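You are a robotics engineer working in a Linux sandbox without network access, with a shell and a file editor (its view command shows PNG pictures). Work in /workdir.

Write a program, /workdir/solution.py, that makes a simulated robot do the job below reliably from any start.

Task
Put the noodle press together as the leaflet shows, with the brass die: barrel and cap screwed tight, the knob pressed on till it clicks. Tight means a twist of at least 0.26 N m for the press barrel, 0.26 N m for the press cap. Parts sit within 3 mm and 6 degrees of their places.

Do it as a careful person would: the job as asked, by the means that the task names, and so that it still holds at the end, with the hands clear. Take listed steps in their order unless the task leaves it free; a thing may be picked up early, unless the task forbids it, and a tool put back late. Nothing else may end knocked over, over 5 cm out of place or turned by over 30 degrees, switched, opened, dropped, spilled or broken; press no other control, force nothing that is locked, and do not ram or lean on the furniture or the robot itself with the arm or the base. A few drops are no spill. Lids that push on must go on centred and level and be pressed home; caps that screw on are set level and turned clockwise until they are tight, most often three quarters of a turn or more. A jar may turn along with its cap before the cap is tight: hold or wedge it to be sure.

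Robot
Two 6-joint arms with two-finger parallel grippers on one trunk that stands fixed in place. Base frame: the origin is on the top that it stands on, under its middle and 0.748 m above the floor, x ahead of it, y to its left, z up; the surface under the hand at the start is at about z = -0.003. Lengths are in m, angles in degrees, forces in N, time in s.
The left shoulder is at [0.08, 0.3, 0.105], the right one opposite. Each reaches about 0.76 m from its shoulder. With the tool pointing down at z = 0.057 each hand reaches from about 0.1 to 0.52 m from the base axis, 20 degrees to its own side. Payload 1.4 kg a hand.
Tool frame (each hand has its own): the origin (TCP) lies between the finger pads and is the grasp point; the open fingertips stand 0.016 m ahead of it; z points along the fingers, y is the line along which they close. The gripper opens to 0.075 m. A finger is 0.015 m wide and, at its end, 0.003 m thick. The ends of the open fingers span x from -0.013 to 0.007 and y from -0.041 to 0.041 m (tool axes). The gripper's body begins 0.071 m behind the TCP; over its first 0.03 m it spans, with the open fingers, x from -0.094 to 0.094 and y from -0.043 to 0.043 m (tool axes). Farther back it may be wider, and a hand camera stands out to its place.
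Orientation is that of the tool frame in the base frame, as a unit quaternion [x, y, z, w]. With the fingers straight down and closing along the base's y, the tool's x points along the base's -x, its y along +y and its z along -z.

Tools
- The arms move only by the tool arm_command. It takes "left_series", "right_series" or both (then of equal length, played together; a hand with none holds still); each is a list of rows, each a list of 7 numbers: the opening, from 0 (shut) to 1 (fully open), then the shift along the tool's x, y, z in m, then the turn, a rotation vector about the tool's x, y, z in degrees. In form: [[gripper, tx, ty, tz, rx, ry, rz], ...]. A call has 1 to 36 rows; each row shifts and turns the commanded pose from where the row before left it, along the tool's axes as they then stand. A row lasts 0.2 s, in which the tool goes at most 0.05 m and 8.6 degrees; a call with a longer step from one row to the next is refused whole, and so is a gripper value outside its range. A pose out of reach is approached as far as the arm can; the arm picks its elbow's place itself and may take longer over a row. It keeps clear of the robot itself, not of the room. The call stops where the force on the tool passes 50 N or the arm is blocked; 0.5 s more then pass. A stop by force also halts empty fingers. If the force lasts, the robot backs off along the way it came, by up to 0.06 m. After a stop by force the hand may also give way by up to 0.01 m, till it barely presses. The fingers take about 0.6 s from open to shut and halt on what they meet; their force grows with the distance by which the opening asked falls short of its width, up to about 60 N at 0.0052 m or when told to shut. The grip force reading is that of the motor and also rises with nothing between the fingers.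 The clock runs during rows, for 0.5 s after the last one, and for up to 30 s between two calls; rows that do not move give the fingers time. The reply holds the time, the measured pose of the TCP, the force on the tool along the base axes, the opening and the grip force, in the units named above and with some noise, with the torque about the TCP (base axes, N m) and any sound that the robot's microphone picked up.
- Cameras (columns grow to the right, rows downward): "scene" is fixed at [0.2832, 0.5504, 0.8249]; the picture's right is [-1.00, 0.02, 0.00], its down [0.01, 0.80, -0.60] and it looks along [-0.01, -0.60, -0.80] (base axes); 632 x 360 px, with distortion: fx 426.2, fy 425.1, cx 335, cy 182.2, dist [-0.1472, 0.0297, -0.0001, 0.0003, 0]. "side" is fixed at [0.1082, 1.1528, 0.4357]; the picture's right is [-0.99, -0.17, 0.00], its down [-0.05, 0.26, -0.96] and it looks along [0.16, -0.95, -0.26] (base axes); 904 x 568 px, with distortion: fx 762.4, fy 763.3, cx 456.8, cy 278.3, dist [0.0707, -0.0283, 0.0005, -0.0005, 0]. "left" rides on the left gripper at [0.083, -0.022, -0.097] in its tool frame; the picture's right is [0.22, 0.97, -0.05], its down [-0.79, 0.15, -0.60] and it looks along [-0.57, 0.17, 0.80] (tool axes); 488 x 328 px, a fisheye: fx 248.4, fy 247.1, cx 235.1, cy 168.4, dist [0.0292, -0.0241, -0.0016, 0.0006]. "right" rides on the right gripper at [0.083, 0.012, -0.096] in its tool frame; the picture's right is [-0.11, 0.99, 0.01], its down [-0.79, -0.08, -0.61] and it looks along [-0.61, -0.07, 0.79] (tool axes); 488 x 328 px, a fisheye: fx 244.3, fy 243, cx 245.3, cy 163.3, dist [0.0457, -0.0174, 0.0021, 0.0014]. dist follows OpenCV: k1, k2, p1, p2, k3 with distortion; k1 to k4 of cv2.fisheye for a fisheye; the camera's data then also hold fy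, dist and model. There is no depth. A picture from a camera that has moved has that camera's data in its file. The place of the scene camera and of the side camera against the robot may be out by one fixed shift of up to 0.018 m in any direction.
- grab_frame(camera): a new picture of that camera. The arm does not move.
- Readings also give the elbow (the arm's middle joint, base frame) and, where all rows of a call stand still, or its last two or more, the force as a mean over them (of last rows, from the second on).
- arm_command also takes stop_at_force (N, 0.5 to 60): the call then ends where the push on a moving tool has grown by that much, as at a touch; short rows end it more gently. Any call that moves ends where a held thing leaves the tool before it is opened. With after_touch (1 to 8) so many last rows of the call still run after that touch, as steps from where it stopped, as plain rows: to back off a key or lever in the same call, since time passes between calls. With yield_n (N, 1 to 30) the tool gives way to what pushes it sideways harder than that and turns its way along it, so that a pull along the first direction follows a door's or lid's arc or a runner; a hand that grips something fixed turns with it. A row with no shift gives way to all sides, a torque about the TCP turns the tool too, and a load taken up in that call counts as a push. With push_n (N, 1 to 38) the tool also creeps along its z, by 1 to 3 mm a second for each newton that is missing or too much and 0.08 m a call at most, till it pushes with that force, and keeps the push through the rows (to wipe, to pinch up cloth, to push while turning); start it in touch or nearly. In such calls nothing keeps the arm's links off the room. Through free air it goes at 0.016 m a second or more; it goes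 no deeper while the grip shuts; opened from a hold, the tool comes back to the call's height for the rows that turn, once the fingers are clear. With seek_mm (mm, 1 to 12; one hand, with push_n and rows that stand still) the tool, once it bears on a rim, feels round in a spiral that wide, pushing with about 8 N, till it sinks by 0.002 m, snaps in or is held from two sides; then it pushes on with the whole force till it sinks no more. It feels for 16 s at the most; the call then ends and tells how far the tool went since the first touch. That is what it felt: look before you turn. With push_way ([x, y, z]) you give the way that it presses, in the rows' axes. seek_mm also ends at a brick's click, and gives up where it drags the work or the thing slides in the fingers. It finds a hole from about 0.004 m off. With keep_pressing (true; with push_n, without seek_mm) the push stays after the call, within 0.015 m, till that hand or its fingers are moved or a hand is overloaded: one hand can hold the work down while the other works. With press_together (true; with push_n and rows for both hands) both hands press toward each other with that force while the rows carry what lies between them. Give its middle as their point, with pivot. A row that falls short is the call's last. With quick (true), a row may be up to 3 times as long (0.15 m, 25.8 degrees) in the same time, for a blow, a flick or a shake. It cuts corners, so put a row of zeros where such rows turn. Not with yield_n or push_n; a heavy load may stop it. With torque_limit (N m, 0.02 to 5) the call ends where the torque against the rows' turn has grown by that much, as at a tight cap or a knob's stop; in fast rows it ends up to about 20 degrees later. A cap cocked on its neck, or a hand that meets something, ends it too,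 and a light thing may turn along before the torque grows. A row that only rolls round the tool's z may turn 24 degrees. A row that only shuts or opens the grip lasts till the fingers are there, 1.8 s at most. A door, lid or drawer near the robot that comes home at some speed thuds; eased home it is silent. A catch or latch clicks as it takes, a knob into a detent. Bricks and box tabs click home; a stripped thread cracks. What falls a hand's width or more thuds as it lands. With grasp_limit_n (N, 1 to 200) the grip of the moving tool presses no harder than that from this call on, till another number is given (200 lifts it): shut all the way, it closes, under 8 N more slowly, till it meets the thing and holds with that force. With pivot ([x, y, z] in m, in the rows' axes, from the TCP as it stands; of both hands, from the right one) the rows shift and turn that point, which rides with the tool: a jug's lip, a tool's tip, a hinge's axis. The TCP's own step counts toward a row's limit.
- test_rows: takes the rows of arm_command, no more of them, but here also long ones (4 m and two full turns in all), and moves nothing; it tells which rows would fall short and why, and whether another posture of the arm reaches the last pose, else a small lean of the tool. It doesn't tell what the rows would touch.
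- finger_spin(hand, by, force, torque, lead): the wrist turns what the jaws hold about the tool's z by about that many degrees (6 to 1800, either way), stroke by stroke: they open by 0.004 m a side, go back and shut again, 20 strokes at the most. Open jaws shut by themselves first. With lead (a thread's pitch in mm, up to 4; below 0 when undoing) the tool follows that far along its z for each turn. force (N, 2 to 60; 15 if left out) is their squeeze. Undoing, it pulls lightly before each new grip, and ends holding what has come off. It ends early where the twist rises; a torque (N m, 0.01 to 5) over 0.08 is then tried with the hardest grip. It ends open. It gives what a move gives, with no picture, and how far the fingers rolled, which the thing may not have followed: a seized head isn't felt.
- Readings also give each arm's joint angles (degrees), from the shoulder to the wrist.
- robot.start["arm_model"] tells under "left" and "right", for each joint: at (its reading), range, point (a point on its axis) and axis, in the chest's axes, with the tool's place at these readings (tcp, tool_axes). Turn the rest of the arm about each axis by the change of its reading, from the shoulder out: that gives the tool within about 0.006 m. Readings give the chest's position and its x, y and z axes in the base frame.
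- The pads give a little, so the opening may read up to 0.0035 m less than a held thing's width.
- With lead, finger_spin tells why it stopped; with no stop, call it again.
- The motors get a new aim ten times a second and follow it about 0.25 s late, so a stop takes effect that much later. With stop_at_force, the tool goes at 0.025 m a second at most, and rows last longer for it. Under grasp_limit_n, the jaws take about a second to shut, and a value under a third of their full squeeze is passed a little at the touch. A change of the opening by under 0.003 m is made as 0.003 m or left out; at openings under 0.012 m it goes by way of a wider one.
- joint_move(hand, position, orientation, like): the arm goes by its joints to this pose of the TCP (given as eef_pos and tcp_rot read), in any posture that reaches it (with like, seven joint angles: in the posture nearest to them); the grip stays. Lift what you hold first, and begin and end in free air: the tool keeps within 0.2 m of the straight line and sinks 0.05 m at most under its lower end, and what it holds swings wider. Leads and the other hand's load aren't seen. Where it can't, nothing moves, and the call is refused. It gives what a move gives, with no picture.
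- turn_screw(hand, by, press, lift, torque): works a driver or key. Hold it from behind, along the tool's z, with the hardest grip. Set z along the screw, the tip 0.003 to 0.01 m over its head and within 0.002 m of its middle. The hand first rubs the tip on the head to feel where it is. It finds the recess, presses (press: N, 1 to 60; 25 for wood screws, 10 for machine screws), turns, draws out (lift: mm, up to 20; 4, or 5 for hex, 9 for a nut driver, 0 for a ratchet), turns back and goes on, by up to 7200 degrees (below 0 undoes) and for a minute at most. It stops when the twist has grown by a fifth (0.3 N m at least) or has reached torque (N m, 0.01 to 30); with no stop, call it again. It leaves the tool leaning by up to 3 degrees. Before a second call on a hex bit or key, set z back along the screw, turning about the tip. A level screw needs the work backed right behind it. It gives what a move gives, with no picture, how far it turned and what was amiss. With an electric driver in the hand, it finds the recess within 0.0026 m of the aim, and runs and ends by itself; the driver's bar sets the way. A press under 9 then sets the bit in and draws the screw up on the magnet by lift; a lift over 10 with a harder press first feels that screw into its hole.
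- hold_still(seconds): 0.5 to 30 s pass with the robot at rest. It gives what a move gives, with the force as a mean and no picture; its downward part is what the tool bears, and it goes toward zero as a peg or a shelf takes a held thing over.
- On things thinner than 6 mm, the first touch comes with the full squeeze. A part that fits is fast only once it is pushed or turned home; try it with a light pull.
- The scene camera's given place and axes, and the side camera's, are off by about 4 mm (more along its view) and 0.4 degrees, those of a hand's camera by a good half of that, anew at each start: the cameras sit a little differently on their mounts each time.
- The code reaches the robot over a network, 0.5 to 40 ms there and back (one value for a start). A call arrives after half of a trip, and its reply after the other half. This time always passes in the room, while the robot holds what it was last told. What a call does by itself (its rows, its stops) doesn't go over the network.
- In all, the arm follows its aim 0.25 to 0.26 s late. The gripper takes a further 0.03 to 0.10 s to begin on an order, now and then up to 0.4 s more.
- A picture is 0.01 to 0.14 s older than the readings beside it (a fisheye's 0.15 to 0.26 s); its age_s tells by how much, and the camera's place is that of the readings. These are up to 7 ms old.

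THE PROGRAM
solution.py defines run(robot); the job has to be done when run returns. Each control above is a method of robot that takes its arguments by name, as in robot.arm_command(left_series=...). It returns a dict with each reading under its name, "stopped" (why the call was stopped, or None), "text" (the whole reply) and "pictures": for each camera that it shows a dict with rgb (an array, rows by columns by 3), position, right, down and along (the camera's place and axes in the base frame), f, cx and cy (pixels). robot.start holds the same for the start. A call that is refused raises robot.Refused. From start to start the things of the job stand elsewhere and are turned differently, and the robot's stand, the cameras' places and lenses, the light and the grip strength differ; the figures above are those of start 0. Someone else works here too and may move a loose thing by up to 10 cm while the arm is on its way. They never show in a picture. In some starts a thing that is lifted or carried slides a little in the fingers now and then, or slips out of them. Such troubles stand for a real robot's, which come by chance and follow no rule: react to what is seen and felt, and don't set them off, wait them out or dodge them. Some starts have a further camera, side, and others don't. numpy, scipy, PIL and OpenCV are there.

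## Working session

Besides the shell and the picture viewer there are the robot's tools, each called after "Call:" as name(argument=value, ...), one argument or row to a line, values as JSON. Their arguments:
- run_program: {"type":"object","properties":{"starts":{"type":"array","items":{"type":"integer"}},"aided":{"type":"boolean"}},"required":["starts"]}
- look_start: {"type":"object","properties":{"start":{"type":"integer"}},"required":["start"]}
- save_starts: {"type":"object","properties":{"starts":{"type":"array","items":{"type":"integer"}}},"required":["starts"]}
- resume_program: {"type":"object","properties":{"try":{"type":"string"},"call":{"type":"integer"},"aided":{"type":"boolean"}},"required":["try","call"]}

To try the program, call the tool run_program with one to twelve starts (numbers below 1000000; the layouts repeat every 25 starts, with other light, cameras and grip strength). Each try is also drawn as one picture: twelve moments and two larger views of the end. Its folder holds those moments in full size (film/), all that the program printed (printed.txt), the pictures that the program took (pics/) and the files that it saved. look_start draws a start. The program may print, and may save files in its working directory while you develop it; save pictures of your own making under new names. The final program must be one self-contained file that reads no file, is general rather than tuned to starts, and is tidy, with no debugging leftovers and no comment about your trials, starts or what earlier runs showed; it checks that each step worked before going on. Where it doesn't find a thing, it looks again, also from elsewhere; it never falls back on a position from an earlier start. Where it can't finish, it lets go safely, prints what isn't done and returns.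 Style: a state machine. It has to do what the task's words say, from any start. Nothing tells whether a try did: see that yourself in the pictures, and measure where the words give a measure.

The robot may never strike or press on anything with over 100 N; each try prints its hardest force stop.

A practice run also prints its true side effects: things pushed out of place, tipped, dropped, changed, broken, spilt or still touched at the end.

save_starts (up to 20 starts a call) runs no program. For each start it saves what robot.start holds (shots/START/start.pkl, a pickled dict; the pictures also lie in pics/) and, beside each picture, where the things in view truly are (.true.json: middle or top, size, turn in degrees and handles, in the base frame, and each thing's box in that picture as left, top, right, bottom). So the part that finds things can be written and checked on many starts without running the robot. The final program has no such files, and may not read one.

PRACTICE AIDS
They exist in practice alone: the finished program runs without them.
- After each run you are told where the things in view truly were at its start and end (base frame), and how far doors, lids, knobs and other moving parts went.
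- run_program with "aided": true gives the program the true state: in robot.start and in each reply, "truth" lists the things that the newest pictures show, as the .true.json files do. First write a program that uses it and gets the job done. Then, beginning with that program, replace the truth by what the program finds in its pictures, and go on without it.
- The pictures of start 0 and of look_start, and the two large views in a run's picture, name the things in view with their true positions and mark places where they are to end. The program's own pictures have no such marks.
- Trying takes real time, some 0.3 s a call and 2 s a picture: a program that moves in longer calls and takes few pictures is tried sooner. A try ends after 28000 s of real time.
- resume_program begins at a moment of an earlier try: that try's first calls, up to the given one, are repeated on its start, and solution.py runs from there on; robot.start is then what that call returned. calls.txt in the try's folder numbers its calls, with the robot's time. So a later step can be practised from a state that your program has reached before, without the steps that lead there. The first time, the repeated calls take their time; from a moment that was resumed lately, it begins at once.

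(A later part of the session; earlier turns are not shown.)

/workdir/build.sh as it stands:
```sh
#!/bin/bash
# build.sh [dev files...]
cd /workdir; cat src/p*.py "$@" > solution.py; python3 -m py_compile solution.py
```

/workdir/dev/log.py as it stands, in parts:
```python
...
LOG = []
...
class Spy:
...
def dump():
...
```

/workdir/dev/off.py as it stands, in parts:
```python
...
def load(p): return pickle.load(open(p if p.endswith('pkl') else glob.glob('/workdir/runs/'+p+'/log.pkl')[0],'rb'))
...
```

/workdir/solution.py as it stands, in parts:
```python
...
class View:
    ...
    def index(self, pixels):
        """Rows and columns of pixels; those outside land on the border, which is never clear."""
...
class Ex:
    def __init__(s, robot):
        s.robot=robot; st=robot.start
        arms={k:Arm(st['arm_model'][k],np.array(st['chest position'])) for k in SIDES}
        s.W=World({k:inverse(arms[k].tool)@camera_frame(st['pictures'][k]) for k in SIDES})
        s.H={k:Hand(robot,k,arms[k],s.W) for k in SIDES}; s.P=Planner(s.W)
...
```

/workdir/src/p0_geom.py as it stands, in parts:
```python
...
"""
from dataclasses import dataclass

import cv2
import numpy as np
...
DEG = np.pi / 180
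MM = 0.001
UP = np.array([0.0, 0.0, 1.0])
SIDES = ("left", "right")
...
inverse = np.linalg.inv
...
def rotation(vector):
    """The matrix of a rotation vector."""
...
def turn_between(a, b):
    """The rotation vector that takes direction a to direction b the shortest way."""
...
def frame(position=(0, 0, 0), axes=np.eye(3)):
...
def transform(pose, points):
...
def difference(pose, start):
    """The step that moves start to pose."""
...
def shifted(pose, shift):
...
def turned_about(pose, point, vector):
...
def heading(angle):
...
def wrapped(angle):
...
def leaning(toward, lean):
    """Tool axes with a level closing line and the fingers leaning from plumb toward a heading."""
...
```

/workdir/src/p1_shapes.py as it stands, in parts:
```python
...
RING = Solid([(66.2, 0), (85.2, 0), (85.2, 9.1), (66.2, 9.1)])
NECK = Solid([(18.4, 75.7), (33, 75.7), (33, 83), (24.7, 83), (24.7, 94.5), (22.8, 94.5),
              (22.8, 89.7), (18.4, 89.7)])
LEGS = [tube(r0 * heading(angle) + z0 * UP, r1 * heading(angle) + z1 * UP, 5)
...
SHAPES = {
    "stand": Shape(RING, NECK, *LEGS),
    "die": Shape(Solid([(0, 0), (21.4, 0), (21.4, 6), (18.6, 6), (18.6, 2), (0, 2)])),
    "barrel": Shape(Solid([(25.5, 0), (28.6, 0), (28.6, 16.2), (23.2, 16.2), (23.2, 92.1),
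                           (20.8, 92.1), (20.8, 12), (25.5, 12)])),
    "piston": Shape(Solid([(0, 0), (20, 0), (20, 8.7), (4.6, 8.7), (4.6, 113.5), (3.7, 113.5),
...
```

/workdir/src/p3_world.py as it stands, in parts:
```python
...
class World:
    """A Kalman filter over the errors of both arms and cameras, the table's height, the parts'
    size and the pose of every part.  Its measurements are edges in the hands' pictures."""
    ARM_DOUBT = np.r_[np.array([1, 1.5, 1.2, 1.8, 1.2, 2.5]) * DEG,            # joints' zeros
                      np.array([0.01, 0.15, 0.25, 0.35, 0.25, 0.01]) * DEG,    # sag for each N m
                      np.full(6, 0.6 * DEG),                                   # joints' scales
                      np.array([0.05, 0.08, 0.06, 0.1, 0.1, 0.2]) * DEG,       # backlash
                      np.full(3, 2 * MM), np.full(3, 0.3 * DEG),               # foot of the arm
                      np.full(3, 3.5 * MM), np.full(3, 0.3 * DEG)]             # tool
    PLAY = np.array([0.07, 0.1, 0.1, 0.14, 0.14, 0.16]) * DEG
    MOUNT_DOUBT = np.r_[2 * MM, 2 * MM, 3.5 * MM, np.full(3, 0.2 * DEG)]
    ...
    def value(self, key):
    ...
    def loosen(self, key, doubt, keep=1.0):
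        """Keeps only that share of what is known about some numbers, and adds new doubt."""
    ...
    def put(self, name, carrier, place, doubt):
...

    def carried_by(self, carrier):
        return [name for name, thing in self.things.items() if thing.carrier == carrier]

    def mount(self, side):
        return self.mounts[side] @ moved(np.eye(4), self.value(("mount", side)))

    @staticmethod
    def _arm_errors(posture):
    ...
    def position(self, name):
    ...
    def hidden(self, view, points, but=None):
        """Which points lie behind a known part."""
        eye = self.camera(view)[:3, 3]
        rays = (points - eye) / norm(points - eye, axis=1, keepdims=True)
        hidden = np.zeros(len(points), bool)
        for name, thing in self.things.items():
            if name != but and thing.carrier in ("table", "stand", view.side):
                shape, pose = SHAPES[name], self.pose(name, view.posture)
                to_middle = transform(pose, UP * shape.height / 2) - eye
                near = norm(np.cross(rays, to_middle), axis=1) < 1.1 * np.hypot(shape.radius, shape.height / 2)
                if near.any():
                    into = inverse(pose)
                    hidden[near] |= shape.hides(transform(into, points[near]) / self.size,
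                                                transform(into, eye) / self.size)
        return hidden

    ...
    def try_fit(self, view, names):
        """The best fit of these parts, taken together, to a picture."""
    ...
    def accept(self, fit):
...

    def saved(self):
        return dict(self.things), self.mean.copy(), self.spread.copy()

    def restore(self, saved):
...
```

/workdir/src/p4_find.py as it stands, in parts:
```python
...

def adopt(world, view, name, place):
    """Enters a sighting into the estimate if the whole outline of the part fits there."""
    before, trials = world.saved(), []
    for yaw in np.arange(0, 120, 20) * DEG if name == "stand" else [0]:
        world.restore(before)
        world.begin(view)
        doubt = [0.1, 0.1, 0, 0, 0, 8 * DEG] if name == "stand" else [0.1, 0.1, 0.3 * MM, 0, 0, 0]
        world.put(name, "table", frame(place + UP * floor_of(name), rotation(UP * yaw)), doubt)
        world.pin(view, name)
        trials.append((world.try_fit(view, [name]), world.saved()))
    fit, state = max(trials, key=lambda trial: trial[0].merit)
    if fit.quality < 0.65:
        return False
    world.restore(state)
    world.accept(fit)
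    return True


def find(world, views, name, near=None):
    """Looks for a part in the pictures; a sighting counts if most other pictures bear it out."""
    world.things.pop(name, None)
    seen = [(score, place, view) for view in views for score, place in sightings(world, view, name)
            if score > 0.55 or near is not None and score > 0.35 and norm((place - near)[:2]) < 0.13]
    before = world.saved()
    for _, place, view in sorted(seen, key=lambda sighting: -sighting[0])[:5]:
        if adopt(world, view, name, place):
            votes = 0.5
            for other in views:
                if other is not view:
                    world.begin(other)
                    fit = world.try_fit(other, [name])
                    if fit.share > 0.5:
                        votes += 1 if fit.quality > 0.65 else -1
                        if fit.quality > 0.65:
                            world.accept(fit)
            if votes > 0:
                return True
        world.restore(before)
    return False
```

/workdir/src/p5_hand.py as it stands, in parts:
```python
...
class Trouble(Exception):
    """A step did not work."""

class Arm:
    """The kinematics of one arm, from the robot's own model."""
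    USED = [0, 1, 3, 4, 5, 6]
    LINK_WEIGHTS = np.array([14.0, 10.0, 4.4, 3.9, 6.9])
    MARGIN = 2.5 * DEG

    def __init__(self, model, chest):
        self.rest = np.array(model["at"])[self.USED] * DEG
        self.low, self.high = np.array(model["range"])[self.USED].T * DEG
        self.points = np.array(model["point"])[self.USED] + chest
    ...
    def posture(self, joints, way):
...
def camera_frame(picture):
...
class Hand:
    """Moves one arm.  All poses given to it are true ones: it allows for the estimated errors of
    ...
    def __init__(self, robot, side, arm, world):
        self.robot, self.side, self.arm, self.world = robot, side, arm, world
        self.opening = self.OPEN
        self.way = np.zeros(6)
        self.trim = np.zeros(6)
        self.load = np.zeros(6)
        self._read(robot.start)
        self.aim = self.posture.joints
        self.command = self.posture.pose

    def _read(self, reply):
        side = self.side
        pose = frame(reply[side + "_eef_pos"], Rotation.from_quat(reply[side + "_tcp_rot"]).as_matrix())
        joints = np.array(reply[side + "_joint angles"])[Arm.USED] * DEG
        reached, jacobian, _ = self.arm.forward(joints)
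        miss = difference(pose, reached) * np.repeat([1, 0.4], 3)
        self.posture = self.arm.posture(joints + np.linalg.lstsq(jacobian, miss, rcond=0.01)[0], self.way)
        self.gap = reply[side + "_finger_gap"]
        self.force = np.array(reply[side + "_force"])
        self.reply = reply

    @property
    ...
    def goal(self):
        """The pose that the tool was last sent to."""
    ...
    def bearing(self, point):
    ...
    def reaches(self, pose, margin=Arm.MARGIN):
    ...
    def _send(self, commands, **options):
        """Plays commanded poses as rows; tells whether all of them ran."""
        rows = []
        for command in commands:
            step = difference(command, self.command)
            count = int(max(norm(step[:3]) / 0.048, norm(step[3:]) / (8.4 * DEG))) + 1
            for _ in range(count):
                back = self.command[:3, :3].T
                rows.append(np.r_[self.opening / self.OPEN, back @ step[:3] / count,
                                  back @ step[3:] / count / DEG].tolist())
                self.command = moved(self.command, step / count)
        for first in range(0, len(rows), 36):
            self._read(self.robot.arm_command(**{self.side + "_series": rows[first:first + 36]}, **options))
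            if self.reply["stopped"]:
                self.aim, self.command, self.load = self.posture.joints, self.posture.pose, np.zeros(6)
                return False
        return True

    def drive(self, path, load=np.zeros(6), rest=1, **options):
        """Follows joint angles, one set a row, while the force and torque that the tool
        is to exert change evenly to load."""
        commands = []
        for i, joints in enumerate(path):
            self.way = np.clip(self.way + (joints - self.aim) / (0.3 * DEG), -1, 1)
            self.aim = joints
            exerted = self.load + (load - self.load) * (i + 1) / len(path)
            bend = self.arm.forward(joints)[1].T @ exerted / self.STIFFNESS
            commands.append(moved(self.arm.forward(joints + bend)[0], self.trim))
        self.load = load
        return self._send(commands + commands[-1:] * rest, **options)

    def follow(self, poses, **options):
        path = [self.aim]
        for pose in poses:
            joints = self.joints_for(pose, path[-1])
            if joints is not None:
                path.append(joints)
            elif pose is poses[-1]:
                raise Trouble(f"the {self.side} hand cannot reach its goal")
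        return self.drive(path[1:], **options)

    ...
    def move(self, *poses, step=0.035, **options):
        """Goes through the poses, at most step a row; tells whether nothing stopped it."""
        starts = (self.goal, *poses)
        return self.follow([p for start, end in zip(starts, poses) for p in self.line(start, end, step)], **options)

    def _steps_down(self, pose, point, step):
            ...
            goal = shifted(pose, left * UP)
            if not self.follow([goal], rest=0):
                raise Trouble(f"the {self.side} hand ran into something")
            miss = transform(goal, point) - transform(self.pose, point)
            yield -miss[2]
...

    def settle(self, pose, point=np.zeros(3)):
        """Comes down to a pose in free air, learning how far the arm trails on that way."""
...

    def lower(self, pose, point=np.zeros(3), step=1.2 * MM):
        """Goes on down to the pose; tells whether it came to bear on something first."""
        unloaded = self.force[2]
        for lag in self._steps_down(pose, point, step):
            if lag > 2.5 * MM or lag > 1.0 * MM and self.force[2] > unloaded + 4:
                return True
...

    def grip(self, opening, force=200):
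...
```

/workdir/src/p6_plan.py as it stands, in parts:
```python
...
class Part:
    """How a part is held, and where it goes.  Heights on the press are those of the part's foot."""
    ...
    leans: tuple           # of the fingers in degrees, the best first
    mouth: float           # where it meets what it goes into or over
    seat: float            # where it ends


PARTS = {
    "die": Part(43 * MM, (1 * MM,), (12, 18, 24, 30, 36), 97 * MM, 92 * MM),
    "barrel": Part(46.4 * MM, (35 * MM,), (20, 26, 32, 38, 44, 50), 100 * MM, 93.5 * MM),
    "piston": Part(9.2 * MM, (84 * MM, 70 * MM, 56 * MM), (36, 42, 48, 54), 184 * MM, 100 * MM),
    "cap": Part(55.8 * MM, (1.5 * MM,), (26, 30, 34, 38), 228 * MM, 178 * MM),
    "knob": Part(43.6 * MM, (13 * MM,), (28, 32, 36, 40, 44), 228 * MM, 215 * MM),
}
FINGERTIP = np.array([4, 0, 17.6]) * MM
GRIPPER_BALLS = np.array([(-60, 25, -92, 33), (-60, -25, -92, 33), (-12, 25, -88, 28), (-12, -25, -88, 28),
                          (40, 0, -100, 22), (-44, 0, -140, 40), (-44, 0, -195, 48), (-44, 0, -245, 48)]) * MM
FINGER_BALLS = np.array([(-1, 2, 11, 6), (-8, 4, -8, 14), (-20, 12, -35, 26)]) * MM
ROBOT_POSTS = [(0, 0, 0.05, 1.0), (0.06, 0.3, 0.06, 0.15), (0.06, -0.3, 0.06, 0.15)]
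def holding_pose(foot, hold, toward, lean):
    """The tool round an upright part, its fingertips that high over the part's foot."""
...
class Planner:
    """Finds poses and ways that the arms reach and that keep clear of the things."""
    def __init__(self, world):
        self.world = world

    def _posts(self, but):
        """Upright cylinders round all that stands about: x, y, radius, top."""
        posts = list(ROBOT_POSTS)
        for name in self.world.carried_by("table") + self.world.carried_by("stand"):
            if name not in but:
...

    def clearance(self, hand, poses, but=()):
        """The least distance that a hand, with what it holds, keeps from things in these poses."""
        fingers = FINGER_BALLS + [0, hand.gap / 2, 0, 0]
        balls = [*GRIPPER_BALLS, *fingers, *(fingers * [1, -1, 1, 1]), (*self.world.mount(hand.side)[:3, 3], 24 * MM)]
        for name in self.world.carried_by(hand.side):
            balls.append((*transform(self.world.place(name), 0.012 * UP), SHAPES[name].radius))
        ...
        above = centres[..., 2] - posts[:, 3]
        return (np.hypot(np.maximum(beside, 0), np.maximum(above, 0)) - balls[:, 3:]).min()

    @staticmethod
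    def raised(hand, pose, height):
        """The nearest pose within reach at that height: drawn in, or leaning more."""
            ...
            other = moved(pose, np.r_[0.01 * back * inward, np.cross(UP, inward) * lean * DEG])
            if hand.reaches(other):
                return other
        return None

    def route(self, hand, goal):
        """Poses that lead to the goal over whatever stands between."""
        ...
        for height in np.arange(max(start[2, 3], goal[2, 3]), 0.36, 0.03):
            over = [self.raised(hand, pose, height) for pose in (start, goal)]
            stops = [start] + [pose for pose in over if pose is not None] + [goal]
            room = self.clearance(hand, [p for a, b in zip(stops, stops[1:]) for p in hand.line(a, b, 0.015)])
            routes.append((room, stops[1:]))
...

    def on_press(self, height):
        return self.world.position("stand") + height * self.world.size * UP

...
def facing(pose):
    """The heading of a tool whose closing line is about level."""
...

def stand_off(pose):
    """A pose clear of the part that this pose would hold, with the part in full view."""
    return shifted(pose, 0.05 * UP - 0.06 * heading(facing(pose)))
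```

View /workdir/start0/pics/000_scene.png

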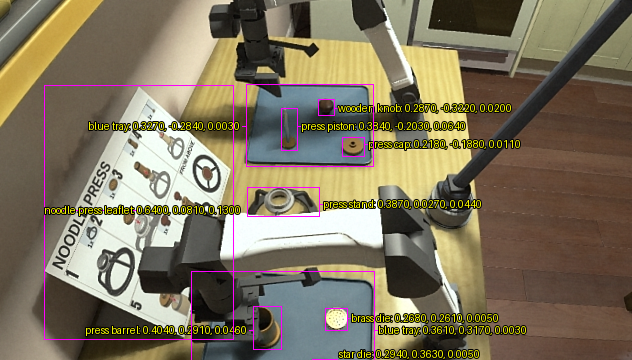

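```bash
cd /workdir; sed -n 140,260p runs/014_start10/printed.txt | grep -v '^       \[' | cut -c1-190; python3 - <<'E'
import json,glob,collections
c=collections.Counter()
for f in glob.glob('shots/*/pics/*scene*.true.json'):
    d=json.load(open(f)); 
    for t in (d if isinstance(d,list) else d.get('things',[])):
        c[(t['name'],t.get('tilt'))]+=1
print(c)
print(open(f).read()[:1200])
E
```

```text
   touch True [  2.57  -2.24 201.23  -1.01   0.3 ] [ 4.1 -0.6  4.9]
   pic61 cap:0.90/0.7[ 0.1 -0.1 -0.1] stand:0.61/0.3[ 0.8 -0.3 -0.1] size 0.983
   rel [  1.9   -2.09 200.91  -1.57   0.53] ([0.426, 0.193, 0.205], [0.194, 0.216], 157.0, 2)
   pic62 fingers:0.98/1.0 stand:0.70/0.4[1.1 0.  0.1] size 0.983
   left at [  0.15  -0.85 175.05   0.71  -0.27] ([0.425, 0.194, 0.179], [0.169, 0.189], 157.0, 0) ([0.425, 0.194, 0.043], [-0.005, 0.091], -41.0, 0)
   pic63 fingers:0.98/1.0 stand:0.79/0.3[0.4 0.1 0.5] size 0.983
stroke 0 60 -50 ([0.169, 0.189], 157.0, 0) [0.425, 0.194, 0.043]
     110 [-0.3  1.2 -0.5  0.   0.2  1.8] [-2.8 -0.5 11.4] [-0.07, 0.35, 0.1] ([0.168, 0.188], 48.0, 0) -41.0
   pic64 fingers:0.98/1.0 stand:0.80/0.3[-0.3 -0.9  0.2] size 0.983
stroke 1 60 -50 ([0.168, 0.188], 49.0, 0) [0.425, 0.194, 0.043]
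     110 [-0.3  2.6  0.   0.8  0.4  1.5] [-2.2 -1.1  5.4] [-0.15, 0.3, 0.08] ([0.168, 0.188], -61.0, 0) -41.0
   pic65 fingers:0.99/1.0 stand:0.72/0.3[-0.3  0.1  0.1] size 0.983
stroke 2 50 -50 ([0.168, 0.188], -61.0, 0) [0.425, 0.194, 0.043]
     100 [ 0.3  2.  -0.8  0.7 -0.2  1.5] [-2.8 -2.8  5. ] [-0.04, 0.26, 0.09] ([0.167, 0.187], -160.0, 0) -41.0
   pic66 fingers:0.98/1.0 stand:0.79/0.3[-0.1 -0.1  0.1] size 0.983
stroke 3 60 -50 ([0.167, 0.187], -160.0, 0) [0.425, 0.194, 0.043]
     110 [ 0.4  3.  -2.   1.5 -0.   0. ] [-7.5 -1.1  0.8] [-0.23, -0.84, 0.06] ([0.167, 0.187], 89.0, 0) -41.0
   pic67 fingers:0.98/1.0 stand:0.80/0.3[-0.1  0.3  0.1] size 0.983
stroke 4 60 -50 ([0.167, 0.187], 89.0, 0) [0.426, 0.194, 0.043]
     110 [ 0.6  1.9 -1.2  0.4  0.   1.4] [-3.5 -3.5  4.2] [0.15, 0.06, 0.03] ([0.166, 0.186], -21.0, 0) -41.0
   pic68 fingers:0.97/1.0 stand:0.80/0.3[-0.1 -0.2  0.1] size 0.983
stroke 5 60 -50 ([0.166, 0.186], -21.0, 0) [0.426, 0.194, 0.043]
     110 [-0.2  2.5 -2.3  0.5  0.3  1.3] [-3.4 -0.6  4.3] [-0.14, 0.07, 0.11] ([0.165, 0.186], -131.0, 0) -41.0
   pic69 fingers:0.98/1.0 stand:0.81/0.3[-0.4 -0.4  0.1] size 0.983
stroke 6 60 -50 ([0.165, 0.186], -131.0, 0) [0.426, 0.194, 0.043]
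     110 [ 0.5  3.4 -3.   1.4  0.1  0.5] [-4.2 -1.6  0. ] [-0.02, -0.4, 0.09] ([0.165, 0.185], 118.0, 0) -41.0
   pic70 fingers:0.98/1.0 stand:0.79/0.3[-0.6  0.1  0.1] size 0.983
stroke 7 60 -50 ([0.165, 0.185], 119.0, 0) [0.425, 0.194, 0.043]
     110 [ 0.8  2.7 -2.2  1.1  0.1  2.2] [-2.4 -2.5  0.9] [-0.15, 0.3, 0.04] ([0.164, 0.184], 10.0, 0) -41.0
   pic71 fingers:0.96/1.0 stand:0.79/0.3[-0.2 -0.   0. ] size 0.983
stroke 8 60 -50 ([0.164, 0.184], 11.0, 0) [0.425, 0.194, 0.043]
     110 [ 0.5  3.  -1.9  0.8  0.4  2.2] [-1.4 -1.2  1.9] [-0.27, 0.63, 0.07] ([0.164, 0.184], -98.0, 0) -41.0
   pic72 fingers:0.97/1.0 stand:0.77/0.3[-0.4 -0.2  0.1] size 0.983
stroke 9 60 -50 ([0.164, 0.184], -98.0, 0) [0.425, 0.194, 0.043]
     70 [ 0.2  2.6 -3.1  0.3 -0.   2.1] [ 3.5 -2.3  4.7] [-0.06, 0.08, 0.22] ([0.163, 0.183], -166.0, 0) -41.0
     80 [-0.2  2.9 -3.3  0.5  0.4  3.4] [-3.1 -2.5  1.5] [0.03, -0.18, 0.54] ([0.163, 0.183], -175.0, 0) -42.0
     90 [-2.9  7.3 -3.1  1.5  1.2  4.7] [-4.6 -1.6  4.4] [0.07, -0.17, 0.76] ([0.163, 0.183], 177.0, 0) -50.0
   pic73 fingers:0.98/1.0 stand:0.72/0.5[-0.9  6.9 -0.1] size 0.983
   left at [  0.04  -0.15 169.21   0.5    0.54] ([0.422, 0.201, 0.173], [0.163, 0.183], 177.0, 0) ([0.422, 0.201, 0.043], [-0.005, 0.091], -50.0, 0)
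== knob left 0.013000000000000001 0.0 32.0 call 719
   pic74 fingers:0.98/1.0 knob:0.98/1.0[ 0.3 -0.1 -0. ] size 0.983
   pic75 fingers:0.99/1.0 knob:0.94/1.0[ 0.1 -0.4 -0.5] size 0.983
   pic76 fingers:1.00/1.0 knob:0.96/1.0[-0.1 -0.3 -0.3] size 0.984
   miss [-0.21 -0.93  1.19 -0.32  0.27 -0.36] [0.5 0.7 3.8]
   gap 42.8 42.88626691916425 29.4
   pic77 knob:0.95/0.7[-0.7  0.1  1.2] size 0.984
   inhand [-0.78 -0.29 -1.04  0.46  0.84 -0.23] 42.8
   pic78 knob:0.94/0.7[-0.1 -0.   0. ] stand:0.64/0.3[-0.2  0.3  0. ] size 0.984
   pic79 knob:0.96/0.7[-0. -0.  0.] stand:0.72/0.1[0.1 0.2 0.2] size 0.985
   pic80 knob:0.95/0.7[ 0. -0. -0.] stand:0.70/0.2[-0.1 -0.2  0.2] size 0.985
   rel [  0.95  -1.23 232.99  -0.12   0.15] ([0.425, 0.2, 0.245], [0.225, 0.264], 174.0, 1) ([0.422, 0.201, 0.043], [-0.005, 0.091], -50.0, 0)
   touch True [ -0.35  -0.66 215.67   0.13   0.08] [-0.5  0.   8.9]
   pic81 knob:0.97/0.7[-0.1  0.   0. ] stand:0.78/0.2[ 0.1 -0.1  0.1] size 0.985
   rel [ -0.47  -0.95 215.87   0.18   0.19] ([0.423, 0.2, 0.228], [0.209, 0.247], 174.0, 1)
5 [ -0.75  -0.09 215.15   0.36   0.12] [-1.3  0.1 12.3] ([0.423, 0.2, 0.228], [0.209, 0.247], 174.0, 1)
10 [ -0.99   0.52 214.45   0.43  -0.07] [-5.4  2.  11.3] ([0.423, 0.2, 0.228], [0.209, 0.247], 174.0, 1)
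15 [ -1.63   0.08 212.93   0.53  -0.2 ] [-2.2  1.4 19.3] ([0.423, 0.2, 0.228], [0.209, 0.247], 174.0, 1)
20 [ -2.96   2.33 210.64   1.44  -0.59] [-2.1 -0.3 18.4] ([0.423, 0.2, 0.228], [0.209, 0.247], 174.0, 1)
25 [ -4.04   2.29 208.79   1.81  -0.71] [-1.1 -0.8 18. ] ([0.423, 0.2, 0.228], [0.209, 0.247], 174.0, 1)
   KEY heard snap
30 [ -5.05   2.98 206.23   2.29  -0.85] [ 2.4 -0.6 21.7] ([0.422, 0.2, 0.227], [0.208, 0.246], 174.0, 0)
35 [ -5.02   3.82 205.3    2.64  -1.07] [ 1.1 -1.3 21.7] ([0.422, 0.2, 0.227], [0.208, 0.246], 174.0, 0)
40 [ -5.35   4.02 204.75   3.1   -1.28] [-0.4 -1.4 22.6] ([0.423, 0.2, 0.227], [0.208, 0.246], 174.0, 0)
   pic82 fingers:0.97/1.0 stand:0.78/0.4[-0.5  1.   0. ] size 0.985
   left at [ -0.19  -0.71 214.61  -0.18  -0.29] ([0.423, 0.2, 0.227], [0.208, 0.246], 174.0, 0) ([0.422, 0.201, 0.043], [-0.005, 0.091], -50.0, 0)
Counter({('blue tray', 0): 76, ('press stand', 0): 40, ('brass die', 0): 40, ('press piston', 0): 40, ('press barrel', 0): 40, ('press cap', 0): 40, ('wooden knob', 0): 40, ('star die', 0): 37, ('noodle press leaflet', 0): 30})
{"time_s": 0.0, "things": [{"name": "press stand", "centre": [0.434, 0.226, 0.047], "size": [0.174, 0.172, 0.099], "yaw": -30.0, "tilt": 0, "foot_top_z": [-0.003, 0.096], "box": [332, 153, 401, 219]}, {"name": "brass die", "centre": [0.387, 0.48, 0.005], "size": [0.045, 0.045, 0.008], "yaw": -19.0, "tilt": 0, "foot_top_z": [0.001, 0.009], "box": [286, 134, 302, 147]}, {"name": "press piston", "centre": [0.401, 0.061, 0.067], "size": [0.041, 0.041, 0.132], "yaw": 101.0, "tilt": 0, "foot_top_z": [0.001, 0.133], "box": [393, 208, 412, 250]}, {"name": "press barrel", "centre": [0.484, 0.499, 0.049], "size": [0.059, 0.058, 0.095], "yaw": -103.0, "tilt": 0, "foot_top_z": [0.001, 0.096], "box": [307, 91, 328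, 129]}, {"name": "press cap", "centre": [0.274, 0.059, 0.012], "size": [0.057, 0.056, 0.021], "yaw": 19.0, "tilt": 0, "foot_top_z": [0.001, 0.022], "box": [348, 259, 375, 286]}, {"name": "wooden knob", "centre": [0.337, -0.055, 0.02], "size": [0.045, 0.045, 0.039], "yaw": -137.0, "tilt": 0, "foot_top_z": [0.001, 0.04], "box": [409, 278, 431, 300]}, {"name": "star die", "centre": [0.379, 0.593, 0.005], "size": [0.045, 0.045, 0.008], "yaw": 166.0, "tilt": 0, "foot_top_z": [0.001, 0.009]
```

```bash
cd /workdir; ls runs/014_start10; tail -5 runs/014_start10/calls.txt | cut -c1-300; ls runs/014_start10/film
```

```text
calls.txt
film
film.png
log.pkl
pics
printed.txt
solution.py
784 975.2 s arm_command
785 976.5 s arm_command
786 977.9 s arm_command
787 980.0 s arm_command
788 980.0 s grab_frame
00_0s.png
01_52s.png
02_88s.png
03_115s.png
04_163s.png
05_228s.png
06_322s.png
07_444s.png
08_608s.png
09_713s.png
10_840s.png
11_980s.png
```

```bash
cd /workdir; cp -r src src_ctx2; python3 - <<'E'
import re
def sub(f,a,b):
    s=open(f).read(); assert s.count(a)==1,(f,a,s.count(a)); open(f,'w').write(s.replace(a,b))
sub('src/p0_geom.py','from dataclasses import dataclass\n','from dataclasses import dataclass\nfrom enum import Enum, auto\n')
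sub('src/p1_shapes.py','''(24.7, 94.5), (22.8, 94.5),
              (22.8, 89.7), (18.4, 89.7)])''','''(24.7, 95.8), (22.8, 95.8),
              (22.8, 91.5), (18.4, 91.5)])''')
sub('src/p1_shapes.py','(21.4, 6), (18.6, 6)','(21.4, 7), (18.6, 7)')
# world
sub('src/p3_world.py','''    def carried_by(self, carrier):
        return [name for name, thing in self.things.items() if thing.carrier == carrier]
''','''    def carried_by(self, carrier):
        return [name for name, thing in self.things.items() if thing.carrier == carrier]

    def standing(self):
        """The things with a known place that no hand holds."""
        return self.carried_by("table") + (self.carried_by("stand") if "stand" in self.things else [])
''')
sub('src/p3_world.py','''        for name, thing in self.things.items():
            if name != but and thing.carrier in ("table", "stand", view.side):''','''        for name in self.standing() + self.carried_by(view.side):
            if name != but:''')
sub('src/p3_world.py','''    def saved(self):''','''    def track(self, view, names, doubt):
        """Fits parts to a picture, allowing that the first may have shifted by about doubt.
        Tells whether they are there, as far as the picture can show them."""
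        fit, before = self.try_fit(view, names), self.saved()
        if fit.mean is None:
            return True
        self.loosen(names[0], doubt)
        shifted_fit = self.try_fit(view, names)
        self.restore(before)
        if shifted_fit.merit > fit.merit + 8 and shifted_fit.quality > 0.6:
            fit = shifted_fit
        if fit.quality >= self.FIT_FOUND:
            self.accept(fit)
        return fit.quality >= self.FIT_FOUND

    def saved(self):''')
# find
sub('src/p4_find.py','def adopt(world, view, name, place):','def adopt(world, view, name, place, floor_doubt):')
sub('src/p4_find.py','[0.1, 0.1, 0.3 * MM, 0, 0, 0]','[0.1, 0.1, floor_doubt, 0, 0, 0]')
sub('src/p4_find.py','if adopt(world, view, name, place):','if adopt(world, view, name, place, 0.3 * MM if near is None else 3 * MM):')
sub('src/p4_find.py','    world.things.pop(name, None)\n','')
# hand
sub('src/p5_hand.py','''class Arm:
''','''class Lost(Trouble):
    """A thing is not where it was."""

    def __init__(self, name, how="is not where it was"):
        super().__init__(f"the {name} {how}")
        self.name = name


class Arm:
''')
sub('src/p5_hand.py','''        self.load = np.zeros(6)
        self._read''','''        self.load = np.zeros(6)
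        self.heard = ""
        self._read''')
sub('src/p5_hand.py','''        self.reply = reply
''','''        self.moment = np.array(reply[side + "_moment"])
        self.heard += str(reply.get("heard", ""))
''')
sub('src/p5_hand.py','''"""Plays commanded poses as rows; tells whether all of them ran."""''','''"""Plays commanded poses as rows."""''')
sub('src/p5_hand.py','''            self._read(self.robot.arm_command(**{self.side + "_series": rows[first:first + 36]}, **options))
            if self.reply["stopped"]:
                self.aim, self.command, self.load = self.posture.joints, self.posture.pose, np.zeros(6)
                return False
        return True
''','''            reply = self.robot.arm_command(**{self.side + "_series": rows[first:first + 36]}, **options)
            self._read(reply)
            if reply["stopped"]:
                self.aim, self.command, self.load = self.posture.joints, self.posture.pose, np.zeros(6)
            for name in self.world.carried_by(self.side):
                if self.gap < 3 * MM or "left the tool" in str(reply["stopped"]):
                    raise Lost(name, "has slipped out of the fingers")
            if reply["stopped"]:
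                raise Trouble(f"the {self.side} hand was stopped: {reply['stopped']}")
''')
sub('src/p5_hand.py','''        return self._send(commands + commands[-1:] * rest, **options)''','''        self._send(commands + commands[-1:] * rest)''')
sub('src/p5_hand.py','''    def drive(self, path, load=np.zeros(6), rest=1, **options):''','''    def _drive(self, path, load=np.zeros(6), rest=1):''')
sub('src/p5_hand.py','''        return self.drive(path[1:], **options)''','''        self._drive(path[1:], **options)''')
sub('src/p5_hand.py','''at most step a row; tells whether nothing stopped it."""''','''at most step a row."""''')
sub('src/p5_hand.py','''        return self.follow([p for''','''        self.follow([p for''')
sub('src/p5_hand.py','''            if not self.follow([goal], rest=0):
                raise Trouble(f"the {self.side} hand ran into something")
''','''            self.follow([goal], rest=0)
''')
sub('src/p5_hand.py','''    def lower(self, pose, point=np.zeros(3), step=1.2 * MM):
        """Goes on down to the pose; tells whether it came to bear on something first."""''','''    def lower(self, pose, point=np.zeros(3), step=1.3 * MM, give=3.5 * MM):
        """Goes on down to the pose, unless something holds it back by about give; tells if so."""''')
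sub('src/p5_hand.py','''if lag > 2.5 * MM or lag > 1.0 * MM and self.force[2] > unloaded + 4:''','''if lag > give or lag > 0.35 * give and self.force[2] > unloaded + 1.3 * give / MM:''')
# planner
s=open('src/p6_plan.py').read()
a=s.index('    mouth: float'); b=s.index('FINGERTIP =')
s=s[:a]+'''    mouth: float           # where it meets what it goes into or over
    inside: float          # from where on it can only go on to its place
    rest: float            # where it rests by its own weight
    seat: float            # where it ends


PARTS = {
    "die": Part(43 * MM, (1.5 * MM,), (12, 18, 24, 30, 36, 42), *np.array([96.7, 99, 92, 92]) * MM),
    "barrel": Part(46.4 * MM, (35 * MM, 60 * MM), (20, 26, 32, 38, 44, 50, 60), *np.array([99, 95, 92.3, 86.8]) * MM),
    "piston": Part(9.2 * MM, (84 * MM, 70 * MM, 56 * MM), (36, 42, 48, 54), *np.array([180.5, 173, 100, 100]) * MM),
    "cap": Part(55.8 * MM, (1.5 * MM,), (26, 30, 34, 38, 42), *np.array([228.5, 210, 175.7, 169.7]) * MM),
    "knob": Part(43.6 * MM, (13 * MM,), (32, 36, 40, 44), *np.array([228.5, 221, 216, 215]) * MM),
}
'''+s[b:]
s=s.replace('''            if hand.reaches(other):
                return other
        return None
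''','''            if hand.reaches(other):
                return other
        return pose
''').replace("def raised(hand, pose, height):","def raised(hand, pose, height=0.0):").replace('''            over = [self.raised(hand, pose, height) for pose in (start, goal)]
            stops = [start] + [pose for pose in over if pose is not None] + [goal]
''','''            stops = [start, self.raised(hand, start, height), self.raised(hand, goal, height), goal]
''').replace('''        self.world = world

''','''        self.world = world
        self.missing = {}      # for a lost thing, the cylinder that it is likely to be in

''',1).replace('''        posts = list(ROBOT_POSTS)
        for name in self.world.carried_by("table") + self.world.carried_by("stand"):''','''        posts = ROBOT_POSTS + list(self.missing.values())
        for name in self.world.standing():''')
s=s.replace('''        return (np.hypot(np.maximum(beside, 0), np.maximum(above, 0)) - balls[:, 3:]).min()
''','''        over_table = centres[:, :len(body), 0, 2] - balls[:len(body), 3] - self.world.table
        return min((np.hypot(np.maximum(beside, 0), np.maximum(above, 0)) - balls[:, 3:]).min(),
                   3 * over_table.min() - 0.02)
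''').replace('''        balls = [*GRIPPER_BALLS, *fingers, *(fingers * [1, -1, 1, 1]), (*self.world.mount(hand.side)[:3, 3], 24 * MM)]
''','''        body = [*GRIPPER_BALLS, (*self.world.mount(hand.side)[:3, 3], 24 * MM)]
        balls = [*body, *fingers, *(fingers * [1, -1, 1, 1])]
''')
s=s.replace('''    def on_press(self, height):''','''    def vantage(self, hand, place, toward, lean):
        """The lowest clear pose over a place from which a hand overlooks the table; or None."""
        for height in np.arange(0.2, 0.36, 0.03):
            pose = self.raised(hand, frame(place * [1, 1, 0], leaning(toward, lean)), height)
            if hand.reaches(pose) and self.clearance(hand, [pose]) > 0.02:
                return pose
        return None

    def on_press(self, height):''')
open('src/p6_plan.py','w').write(s)
E
cat > src/p7_job.py <<'E'
# ----------------------------------------------------------------------------------- the job

class State(Enum):
    SURVEY = auto()        # look over the table and find everything
    CHOOSE = auto()        # decide what the next part needs
    SEARCH = auto()        # look for what is missing
    TAKE = auto()
    CARRY = auto()
    INSERT = auto()
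    PRESS = auto()
    RELEASE = auto()
    SCREW = auto()
    CHECK = auto()
    FINISH = auto()
    END = auto()


# Where a hand looks from: heading from its arm's foot (degrees, outward), distance, lean (degrees).
PARK = (55, 0.2, 18)
SWEEPS = ([(0, 0.28, 16), (-25, 0.36, 22), (-45, 0.27, 15), (-60, 0.16, 18), (-20, 0.16, 18), (20, 0.16, 18), PARK],
          [(35, 0.32, 18), (10, 0.4, 24), (-15, 0.24, 15), (-40, 0.4, 24), (-62, 0.25, 16), (-40, 0.12, 20),
           (0, 0.12, 20), (80, 0.2, 18), PARK])
PECKS = np.array([(0, 0), (1.5, 0), (-1.5, 0), (0, 1.5), (0, -1.5), (3, 0), (-3, 0)]) * MM    # ahead, aside
SLIDE_DOUBT = np.r_[4 * MM, 0.5 * MM, 4 * MM, 1.5 * DEG, 7 * DEG, 1.5 * DEG]
NUDGE_DOUBT = np.r_[8 * MM, 8 * MM, 0, 0, 0, 12 * DEG]
FREE_TWIST, TIGHT_TWIST = 0.22, 0.52     # N m as read, with the friction of the joints
MOST_TROUBLES = 8                        # for one part


class Job:
    def __init__(self, robot):
        self.robot, start = robot, robot.start
        arms = {side: Arm(start["arm_model"][side], np.array(start["chest position"])) for side in SIDES}
        self.world = World({side: inverse(arms[side].tool) @ camera_frame(start["pictures"][side]) for side in SIDES})
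        self.hands = [Hand(robot, side, arms[side], self.world) for side in SIDES]
        self.planner = Planner(self.world)
        self.hand = self.hands[0]
        self.todo = list(PARTS)
        self.troubles = 0
        self.lean = 0.0
        self.origin = None     # where the held part was taken

    @property
    def name(self):
        """The part whose turn it is."""
        return self.todo[0]

    @property
    def part(self):
        return PARTS[self.name]

    def run(self):
        steps = {State.SURVEY: self.survey, State.CHOOSE: self.choose, State.SEARCH: self.search,
                 State.TAKE: self.take, State.CARRY: self.carry, State.INSERT: self.insert,
                 State.PRESS: self.press, State.RELEASE: self.release, State.SCREW: self.screw,
                 State.CHECK: self.check, State.FINISH: self.finish}
        state = State.SURVEY
        while state is not State.END:
            try:
                state = steps[state]()
            except (Trouble, self.robot.Refused) as trouble:
                state = self.after_trouble(state, trouble)
        print(f"Not done: {', '.join(self.todo)}." if self.todo else "The press is together.")

    def after_trouble(self, state, trouble):
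        print(f"{state.name}: {trouble}")
        self.troubles += 1
        if isinstance(trouble, Lost):
            self.forget(trouble.name)
        if state is State.FINISH:
            return State.END
        return State.CHOOSE if self.troubles <= MOST_TROUBLES else State.FINISH

    # Looking

    def forget(self, name):
        riders = self.world.carried_by("stand") if name == "stand" else []
        top = max([SHAPES[name].height] + [PARTS[rider].rest + SHAPES[rider].height for rider in riders])
        x, y = self.world.pose(name, self.hand.posture)[:2, 3]
        self.planner.missing[name] = (x, y, 0.12, self.world.table + top * self.world.size)
        del self.world.things[name]

    def look(self):
        """A picture, with the fingers or what they hold fitted to it."""
        view = self.hand.look()
        if self.hand.gap > 0.07:
            self.world.fit(view, ["fingers"])
        for name in self.world.carried_by(self.hand.side):
            if not self.world.track(view, [name], SLIDE_DOUBT):
                raise Trouble(f"the {name} does not show in the fingers")
        return view

    def look_at(self, name):
        """Makes sure where a thing is; a part of the press is fitted with all the others."""
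        view = self.look()
        press = ["stand"] + self.world.carried_by("stand")
        names = press if name in press else [name]
        if not self.world.track(view, names, NUDGE_DOUBT):
            raise Lost(names[0])
        return view

    def go(self, pose, **options):
        self.hand.move(*self.planner.route(self.hand, self.planner.raised(self.hand, pose)), rest=2, **options)

    def post(self, outward, distance, lean):
        toward = outward * DEG * np.sign(self.hand.arm.foot[1])
        return self.planner.vantage(self.hand, self.hand.arm.foot + distance * heading(toward), toward, lean * DEG)

    def park(self):
        pose = self.post(*PARK)
        if pose is None:
            raise Trouble(f"the {self.hand.side} hand has no room to stand aside")
        self.go(pose)

    def use(self, hand):
        """Only one hand at a time is over the work."""
        if hand is not self.hand:
            self.park()
            self.hand = hand

    def views_from(self, poses):
        views = []
        for pose in poses:
            if pose is not None:
                self.go(pose)
                views.append(self.look())
        return views

    def sweep(self, posts):
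        views = []
        for hand in sorted(self.hands, key=lambda hand: hand is not self.hand):
            self.use(hand)
            views += self.views_from([self.post(*post) for post in posts])
        return views

    def views_of(self, place):
        """Pictures of a place from three sides."""
        headings = self.hand.bearing(place) + np.array([0, 35, -35]) * DEG
        return self.views_from([self.planner.vantage(self.hand, place - 0.11 * heading(toward), toward, 16 * DEG)
                                for toward in headings])

    # Handling

    def over(self, height, swing=0.0, offset=(0, 0)):
        """The tool's pose that has the held part upright at a height on the press."""
        foot, place = self.planner.on_press(height), self.world.place(self.name)
        guide = {"piston": "barrel", "cap": "piston", "knob": "piston"}.get(self.name)
        if self.name == "cap" and height < self.part.rest:
            guide = "barrel"
        if guide:
            foot[:2] = transform(self.world.pose(guide), UP * SHAPES[guide].height)[:2]
        toward = self.hand.bearing(foot) + swing
        axes = leaning(toward, self.lean)
        axes = rotation(turn_between(axes @ place[:3, 2], UP)) @ axes
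        return frame(foot + rotation(UP * toward) @ [*offset, 0] - axes @ place[:3, 3], axes)

    def height(self):
        """Of the part's foot on the press, as in PARTS."""
        return (self.world.pose(self.name, self.hand.posture)[2, 3] - self.world.table) / self.world.size

    def after_touch(self):
        """A touch may have shifted the press, and the part in the fingers."""
        self.world.loosen("stand", NUDGE_DOUBT / 4)
        for name in self.world.carried_by(self.hand.side):
            self.world.loosen(name, SLIDE_DOUBT / 6)

    def let_go(self):
        """Stops pressing before the fingers open, or they would drag the work along."""
        self.hand.follow([self.hand.pose] * 3)
        self.hand.grip(self.hand.gap + 0.012)
        self.hand.grip(Hand.OPEN)

    def step_back(self):
        hand = self.hand
        away = self.planner.raised(hand, stand_off(shifted(hand.pose, -0.02 * UP)))
        hand.move(shifted(hand.pose, 8 * MM * UP), away, step=0.015, rest=2)

    def twist(self, axis):
        """The torque against a clockwise turn about an upright axis through this point."""
        return (self.hand.moment + np.cross(self.hand.position - axis, self.hand.force))[2]

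    def grip_to_turn(self, widest):
        """Swings back round the part and grips it; returns how far the hand can then turn."""
        hand, name = self.hand, self.name
        hold = {"barrel": 35 * MM, "cap": -2 * MM}[name]

        def around(swing, lift=0.0):
            foot = self.world.position(name)
            return holding_pose(foot + lift * UP, hold, hand.bearing(foot) + swing, self.lean)

        swings = [swing for swing in np.arange(-widest, widest + DEG, 5 * DEG)
                  if all(hand.reaches(around(swing, lift), 5 * DEG) for lift in (0, 0.016))]
        if len(swings) < 4:
            raise Trouble(f"the hand has no room to turn the {name}")
        now = wrapped(facing(hand.pose) - hand.bearing(self.world.position(name)))
        hand.move(*[around(swing, 0.012) for swing in np.linspace(now, swings[-1], 8)], rest=2)
        self.look_at(name)
        hand.settle(around(swings[-1]))
        hand.grip(0, 45)
        if abs(hand.gap - self.part.width * self.world.size) > 4 * MM:
            raise Trouble(f"the fingers have missed the {name}")
        return swings[-1] - swings[0]

    def stroke(self, widest, step, push, most):
        """Turns the part clockwise while pressing the stand to the table, till the twist is that much."""
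        hand, span = self.hand, self.grip_to_turn(widest)
        start, axis, load = hand.goal, self.world.position(self.name), np.r_[-push * UP, 0, 0, 0]
        hand.follow([start] * 3, load=load)
        for angle in np.linspace(0, span, round(span / step) + 1)[1:]:
            hand.move(turned_about(start, axis, -angle * UP), load=load, rest=0)
            twist = self.twist(axis)
            if twist > most - 0.04:
                hand.follow([hand.goal], load=load, rest=3)
                twist = (twist + self.twist(axis)) / 2
                if twist > most:
                    break
        self.let_go()
        self.after_touch()
        self.world.loosen(self.name, np.r_[0.1 * MM, 0.1 * MM, MM, 0.2 * DEG, 0.2 * DEG, 0])
        return twist

    # The states

    def survey(self):
        for hand in self.hands:
            toward = hand.bearing(hand.position)
            hand.move(frame(hand.arm.foot + 0.3 * heading(toward) + 0.2 * UP, leaning(toward, 16 * DEG)))
        views = self.sweep(SWEEPS[0])
        for name in ("stand", "barrel", "piston", "cap", "knob", "die"):
            find(self.world, views, name)
        return State.CHOOSE

    def choose(self):
        if not self.todo:
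            return State.FINISH
        holders = [hand for hand in self.hands if self.world.carried_by(hand.side)]
        if not holders and self.hand.opening < Hand.OPEN:
            self.let_go()
            self.step_back()
        if "stand" not in self.world.things or self.name not in self.world.things:
            return State.SEARCH
        if holders:
            self.use(holders[0])
            return State.CARRY
        return State.CHECK if self.name in self.world.carried_by("stand") else State.TAKE

    def search(self):
        name = self.name if "stand" in self.world.things else "stand"
        near = np.r_[self.planner.missing[name][:2], 0] if name in self.planner.missing else None
        if not (near is not None and find(self.world, self.views_of(near), name, near)
                or any(find(self.world, self.sweep(posts), name, near) for posts in SWEEPS)):
            print(f"The {name} is nowhere to be seen.")
            return State.FINISH
        self.planner.missing.pop(name, None)
        return State.CHOOSE

    def take(self):
        world, name = self.world, self.name
        grasp = self.planner.grasp(self.hands, name)
        if grasp is None:
            print(f"No hand can bring the {name} to the press.")
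            return State.FINISH
        hand, hold, toward, self.lean = grasp
        self.use(hand)

        def around():
            return holding_pose(world.position(name), hold, toward, self.lean)

        self.go(stand_off(around()))
        self.look_at(name)
        hand.move(stand_off(around(), 0.6), step=0.015, rest=2)
        self.look_at(name)
        hand.settle(shifted(around(), 8 * MM * UP))
        self.look_at(name)
        hand.lower(around(), step=1.6 * MM)
        hand.grip(0, 30)
        if abs(hand.gap - self.part.width * world.size) > 4 * MM:
            raise Trouble(f"the fingers have missed the {name}")
        self.origin = world.position(name)
        place = inverse(hand.pose) @ world.pose(name)
        tilt = np.arctan2(place[0, 2], place[2, 2])
        world.put(name, hand.side, frame(place[:3, 3] * [1, 0, 1], rotation([0, tilt, 0])), SLIDE_DOUBT / 3)
        hand.move(shifted(hand.pose, 0.025 * UP), step=0.01, rest=2)
        self.look()
        return State.CARRY

    def carry(self):
        above = self.over(self.part.mouth + 0.02)
        self.go(shifted(above, -0.05 * heading(facing(above))), step=0.02)
        self.look_at("stand")
        for swing in (-35 * DEG, 35 * DEG):
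            pose = self.over(self.part.mouth + 0.022, swing)
            if self.hand.reaches(pose):
                self.hand.move(pose, step=0.02, rest=2)
                self.look_at("stand")
        return State.INSERT

    def insert(self):
        hand, part = self.hand, self.part
        for offset in PECKS:
            hand.settle(self.over(part.mouth + 6 * MM, offset=offset), self.world.place(self.name)[:3, 3])
            self.look_at("stand")
            foot = self.world.place(self.name)[:3, 3]
            touched = hand.lower(self.over(part.inside - 0.012, offset=offset), foot)
            self.after_touch()
            if self.height() < part.inside:
                break
        else:
            raise Trouble(f"the {self.name} does not go on")
        if not touched or self.height() > part.rest + 0.01:
            hand.lower(self.over(part.rest - 6 * MM, offset=offset), foot, step=3 * MM, give=6 * MM)
        return State.PRESS if self.name == "knob" else State.RELEASE

    def press(self):
        """Pushes a little along the fingers, too: that spares the wrist."""
        hand = self.hand
        hand.grip(0)
        pose = hand.pose
        way = 0.1 * heading(facing(pose)) - UP
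        for force in range(10, 55, 5):
            hand.follow([pose] * 2, load=np.r_[force * way, 0, 0, 0], rest=2)
            if self.clicked() or hand.force[2] > 42:
                break
        hand.follow([pose] * 4)
        return State.RELEASE

    def clicked(self):
        return "snap" in self.hand.heard or "click" in self.hand.heard

    def release(self):
        self.world.put(self.name, "stand", frame(UP * self.part.rest),
                       np.r_[0.5 * MM, 0.5 * MM, 3 * MM, 1.5 * DEG, 1.5 * DEG, 0])
        self.let_go()
        self.after_touch()
        self.step_back()
        return State.CHECK

    def screw(self):
        for _ in range(30):
            if self.stroke(60 * DEG, 12 * DEG, 10, FREE_TWIST) > FREE_TWIST:
                break
        else:
            raise Trouble(f"the thread of the {self.name} does not take")
        if self.stroke(15 * DEG, 3 * DEG, 22, TIGHT_TWIST) < TIGHT_TWIST:
            raise Trouble(f"the {self.name} does not get tight")
        self.step_back()
        self.fast.add(self.name)
        return State.CHECK

    def check(self):
        name = self.name
        view = self.look_at(name)
        fit = self.world.try_fit(view, [name])
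        print("check", name, fit.quality, fit.share, self.height(), self.world.value(name) * [1e3, 1e3, 1e3, 57, 57, 57])
        if name in ("barrel", "cap") and name not in self.fast:
            return State.SCREW
        if name == "cap":
            self.world.put("piston", "stand", frame(UP * PARTS["piston"].seat), np.r_[0.4 * MM, 0.4 * MM, MM, 0.4 * DEG, 0.4 * DEG, 0])
        self.todo.pop(0)
        self.troubles = 0
        return State.CHOOSE

    def finish(self):
        self.park()
        return State.END

    fast = set()


def run(robot):
    Job(robot).run()
E
python3 - <<'E'
f='/workdir/src/p6_plan.py'
s=open(f).read()
s=s.replace('''def stand_off(pose):''','''def stand_off(pose, share=1.0):''').replace("return shifted(pose, 0.05 * UP - 0.06 * heading(facing(pose)))","return shifted(pose, share * (0.05 * UP - 0.06 * heading(facing(pose))))")
open(f,'w').write(s)
E
cat > dev/trace.py <<'E'
TN={'stand':'press stand','die':'brass die','barrel':'press barrel','piston':'press piston','cap':'press cap','knob':'wooden knob','star':'star die'}
OUT=open('trace.txt','w')
_print=print
def T(*a): _print(*a,file=OUT); OUT.flush()
def print(*a):
    T('!!',*a)
    if not str(a[0]).startswith('check'): _print(*a)
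K6=np.array([1e3,1e3,1e3,57.3,57.3,57.3])
JOB=[None]
def tr(n):
    t=[t for t in (JOB[0].robot.truth or []) if t['name']==TN[n]]
    return (t[0]['centre'][:2],t[0]['foot_top_z'],t[0]['yaw'],t[0]['tilt']) if t else None
def _wrap_state(k):
    f=getattr(Job,k)
    def g(s):
        T('==',k.upper(),s.todo[:1],s.hand.side,'call',s.robot.n,'t',getattr(s.robot,'t',0),'lean %.0f'%(s.lean/DEG))
        if k!='choose':
            st={a:b for a,b in s.__dict__.items() if a not in('robot','hands','hand','planner','world')}
            SNAP[s.robot.n]=copy.deepcopy(dict(state=k,job=st,side=s.hand.side,missing=s.planner.missing,things={a:(t.carrier,t.place) for a,t in s.world.things.items()},mean=s.world.mean,spread=s.world.spread,last=s.world.last_joints,
                hands=[{a:b for a,b in h.__dict__.items() if a not in('robot','arm','world','posture')} for h in s.hands]))
        return f(s)
    setattr(Job,k,g)
SNAP={}
for _s in State:
    if hasattr(Job,_s.name.lower()): _wrap_state(_s.name.lower())
_tf=World.try_fit; FITS=[]
def _tf2(s,v,n):
    f=_tf(s,v,n); FITS.append(f); del FITS[:-4]; return f
World.try_fit=_tf2
_track=World.track
def _track2(s,v,names,*a,**k):
    FITS.clear(); b=s.pose(names[0],v.posture); r=_track(s,v,names,*a,**k); d=difference(s.pose(names[0],v.posture),b)*K6
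    T(f'   pic{len(LOG)-1}',names[0],' '.join(f'{f.quality:.2f}/{f.share:.1f}/{f.merit:.0f}' for f in FITS),d.round(1),'at',(s.pose(names[0],v.posture)[:3,3]*1e3).round(1),tr(names[0]),'' if r else 'FAILED')
    LOG[-1]['after']=s.mean.copy(); LOG[-1]['things_after']={k:(t.carrier,t.place) for k,t in s.things.items()}
    return r
World.track=_track2
def rel():
    s=JOB[0]
    if not s.todo or s.name not in s.world.things or 'stand' not in s.world.things: return None
    p=s.world.pose(s.name,s.hand.posture); return np.r_[(p[:3,3]-s.world.position('stand'))/s.world.size*1e3,p[:2,2]/DEG].round(1)
_rd=Hand._read
def _rd2(self,r):
    _rd(self,r); self.robot.t=r.get('time_s')
    if getattr(self,'tracing',None): T('        .',rel(),self.force,self.moment,'lag %.1f'%((self.pose[2,3]-self.goal[2,3])*1e3))
    if r.get('stopped'): T('   STOP',r['stopped'],'at',self.position)
    if r.get('heard'): T('   HEARD',r['heard'],self.force)
Hand._read=_rd2
_lower=Hand.lower
def _lower2(s,pose,*a,**k):
    s.tracing=bool(s.world.carried_by(s.side))
    try: r=_lower(s,pose,*a,**k)
    finally: s.tracing=False
    T('   lower',r,rel(),'miss',(difference(pose,s.pose)*K6).round(1),s.force); return r
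Hand.lower=_lower2
_grip=Hand.grip
def _grip2(s,o,*a,**k):
    _grip(s,o,*a,**k)
    if o==0: T('   gap %.1f'%(s.gap*1e3),'size %.3f'%s.world.size)
Hand.grip=_grip2
_tw=Job.twist; TW=[]
def _tw2(s,a):
    t=_tw(s,a); TW.append((t,s.hand.force[2])); return t
Job.twist=_tw2
_st=Job.stroke
def _st2(s,*a,**k):
    TW.clear(); r=_st(s,*a,**k); T('   stroke h %.1f'%(s.height()*1e3),tr(s.name),' '.join('%.0f'%(t[0]*100) for t in TW),'| F',' '.join('%.0f'%t[1] for t in TW)); return r
Job.stroke=_st2
_pr=Job.press
def _pr2(s):
    s.hand.tracing=True
    try: return _pr(s)
    finally: s.hand.tracing=False
Job.press=_pr2
_find=find
def find(world,views,name,*a,**k):
    r=_find(world,views,name,*a,**k); T('   find',name,r,len(views),'last pic',len(LOG)-1,(world.position(name)*1e3).round(1) if r else ''); return r
def run(robot):
    j=JOB[0]=Job(Spy(robot))
    try: j.run()
    finally: dump(); pickle.dump(SNAP,open('snap.pkl','wb'))
E
./build.sh dev/log.py dev/trace.py && wc -l solution.py
```

```text
1613 solution.py
```

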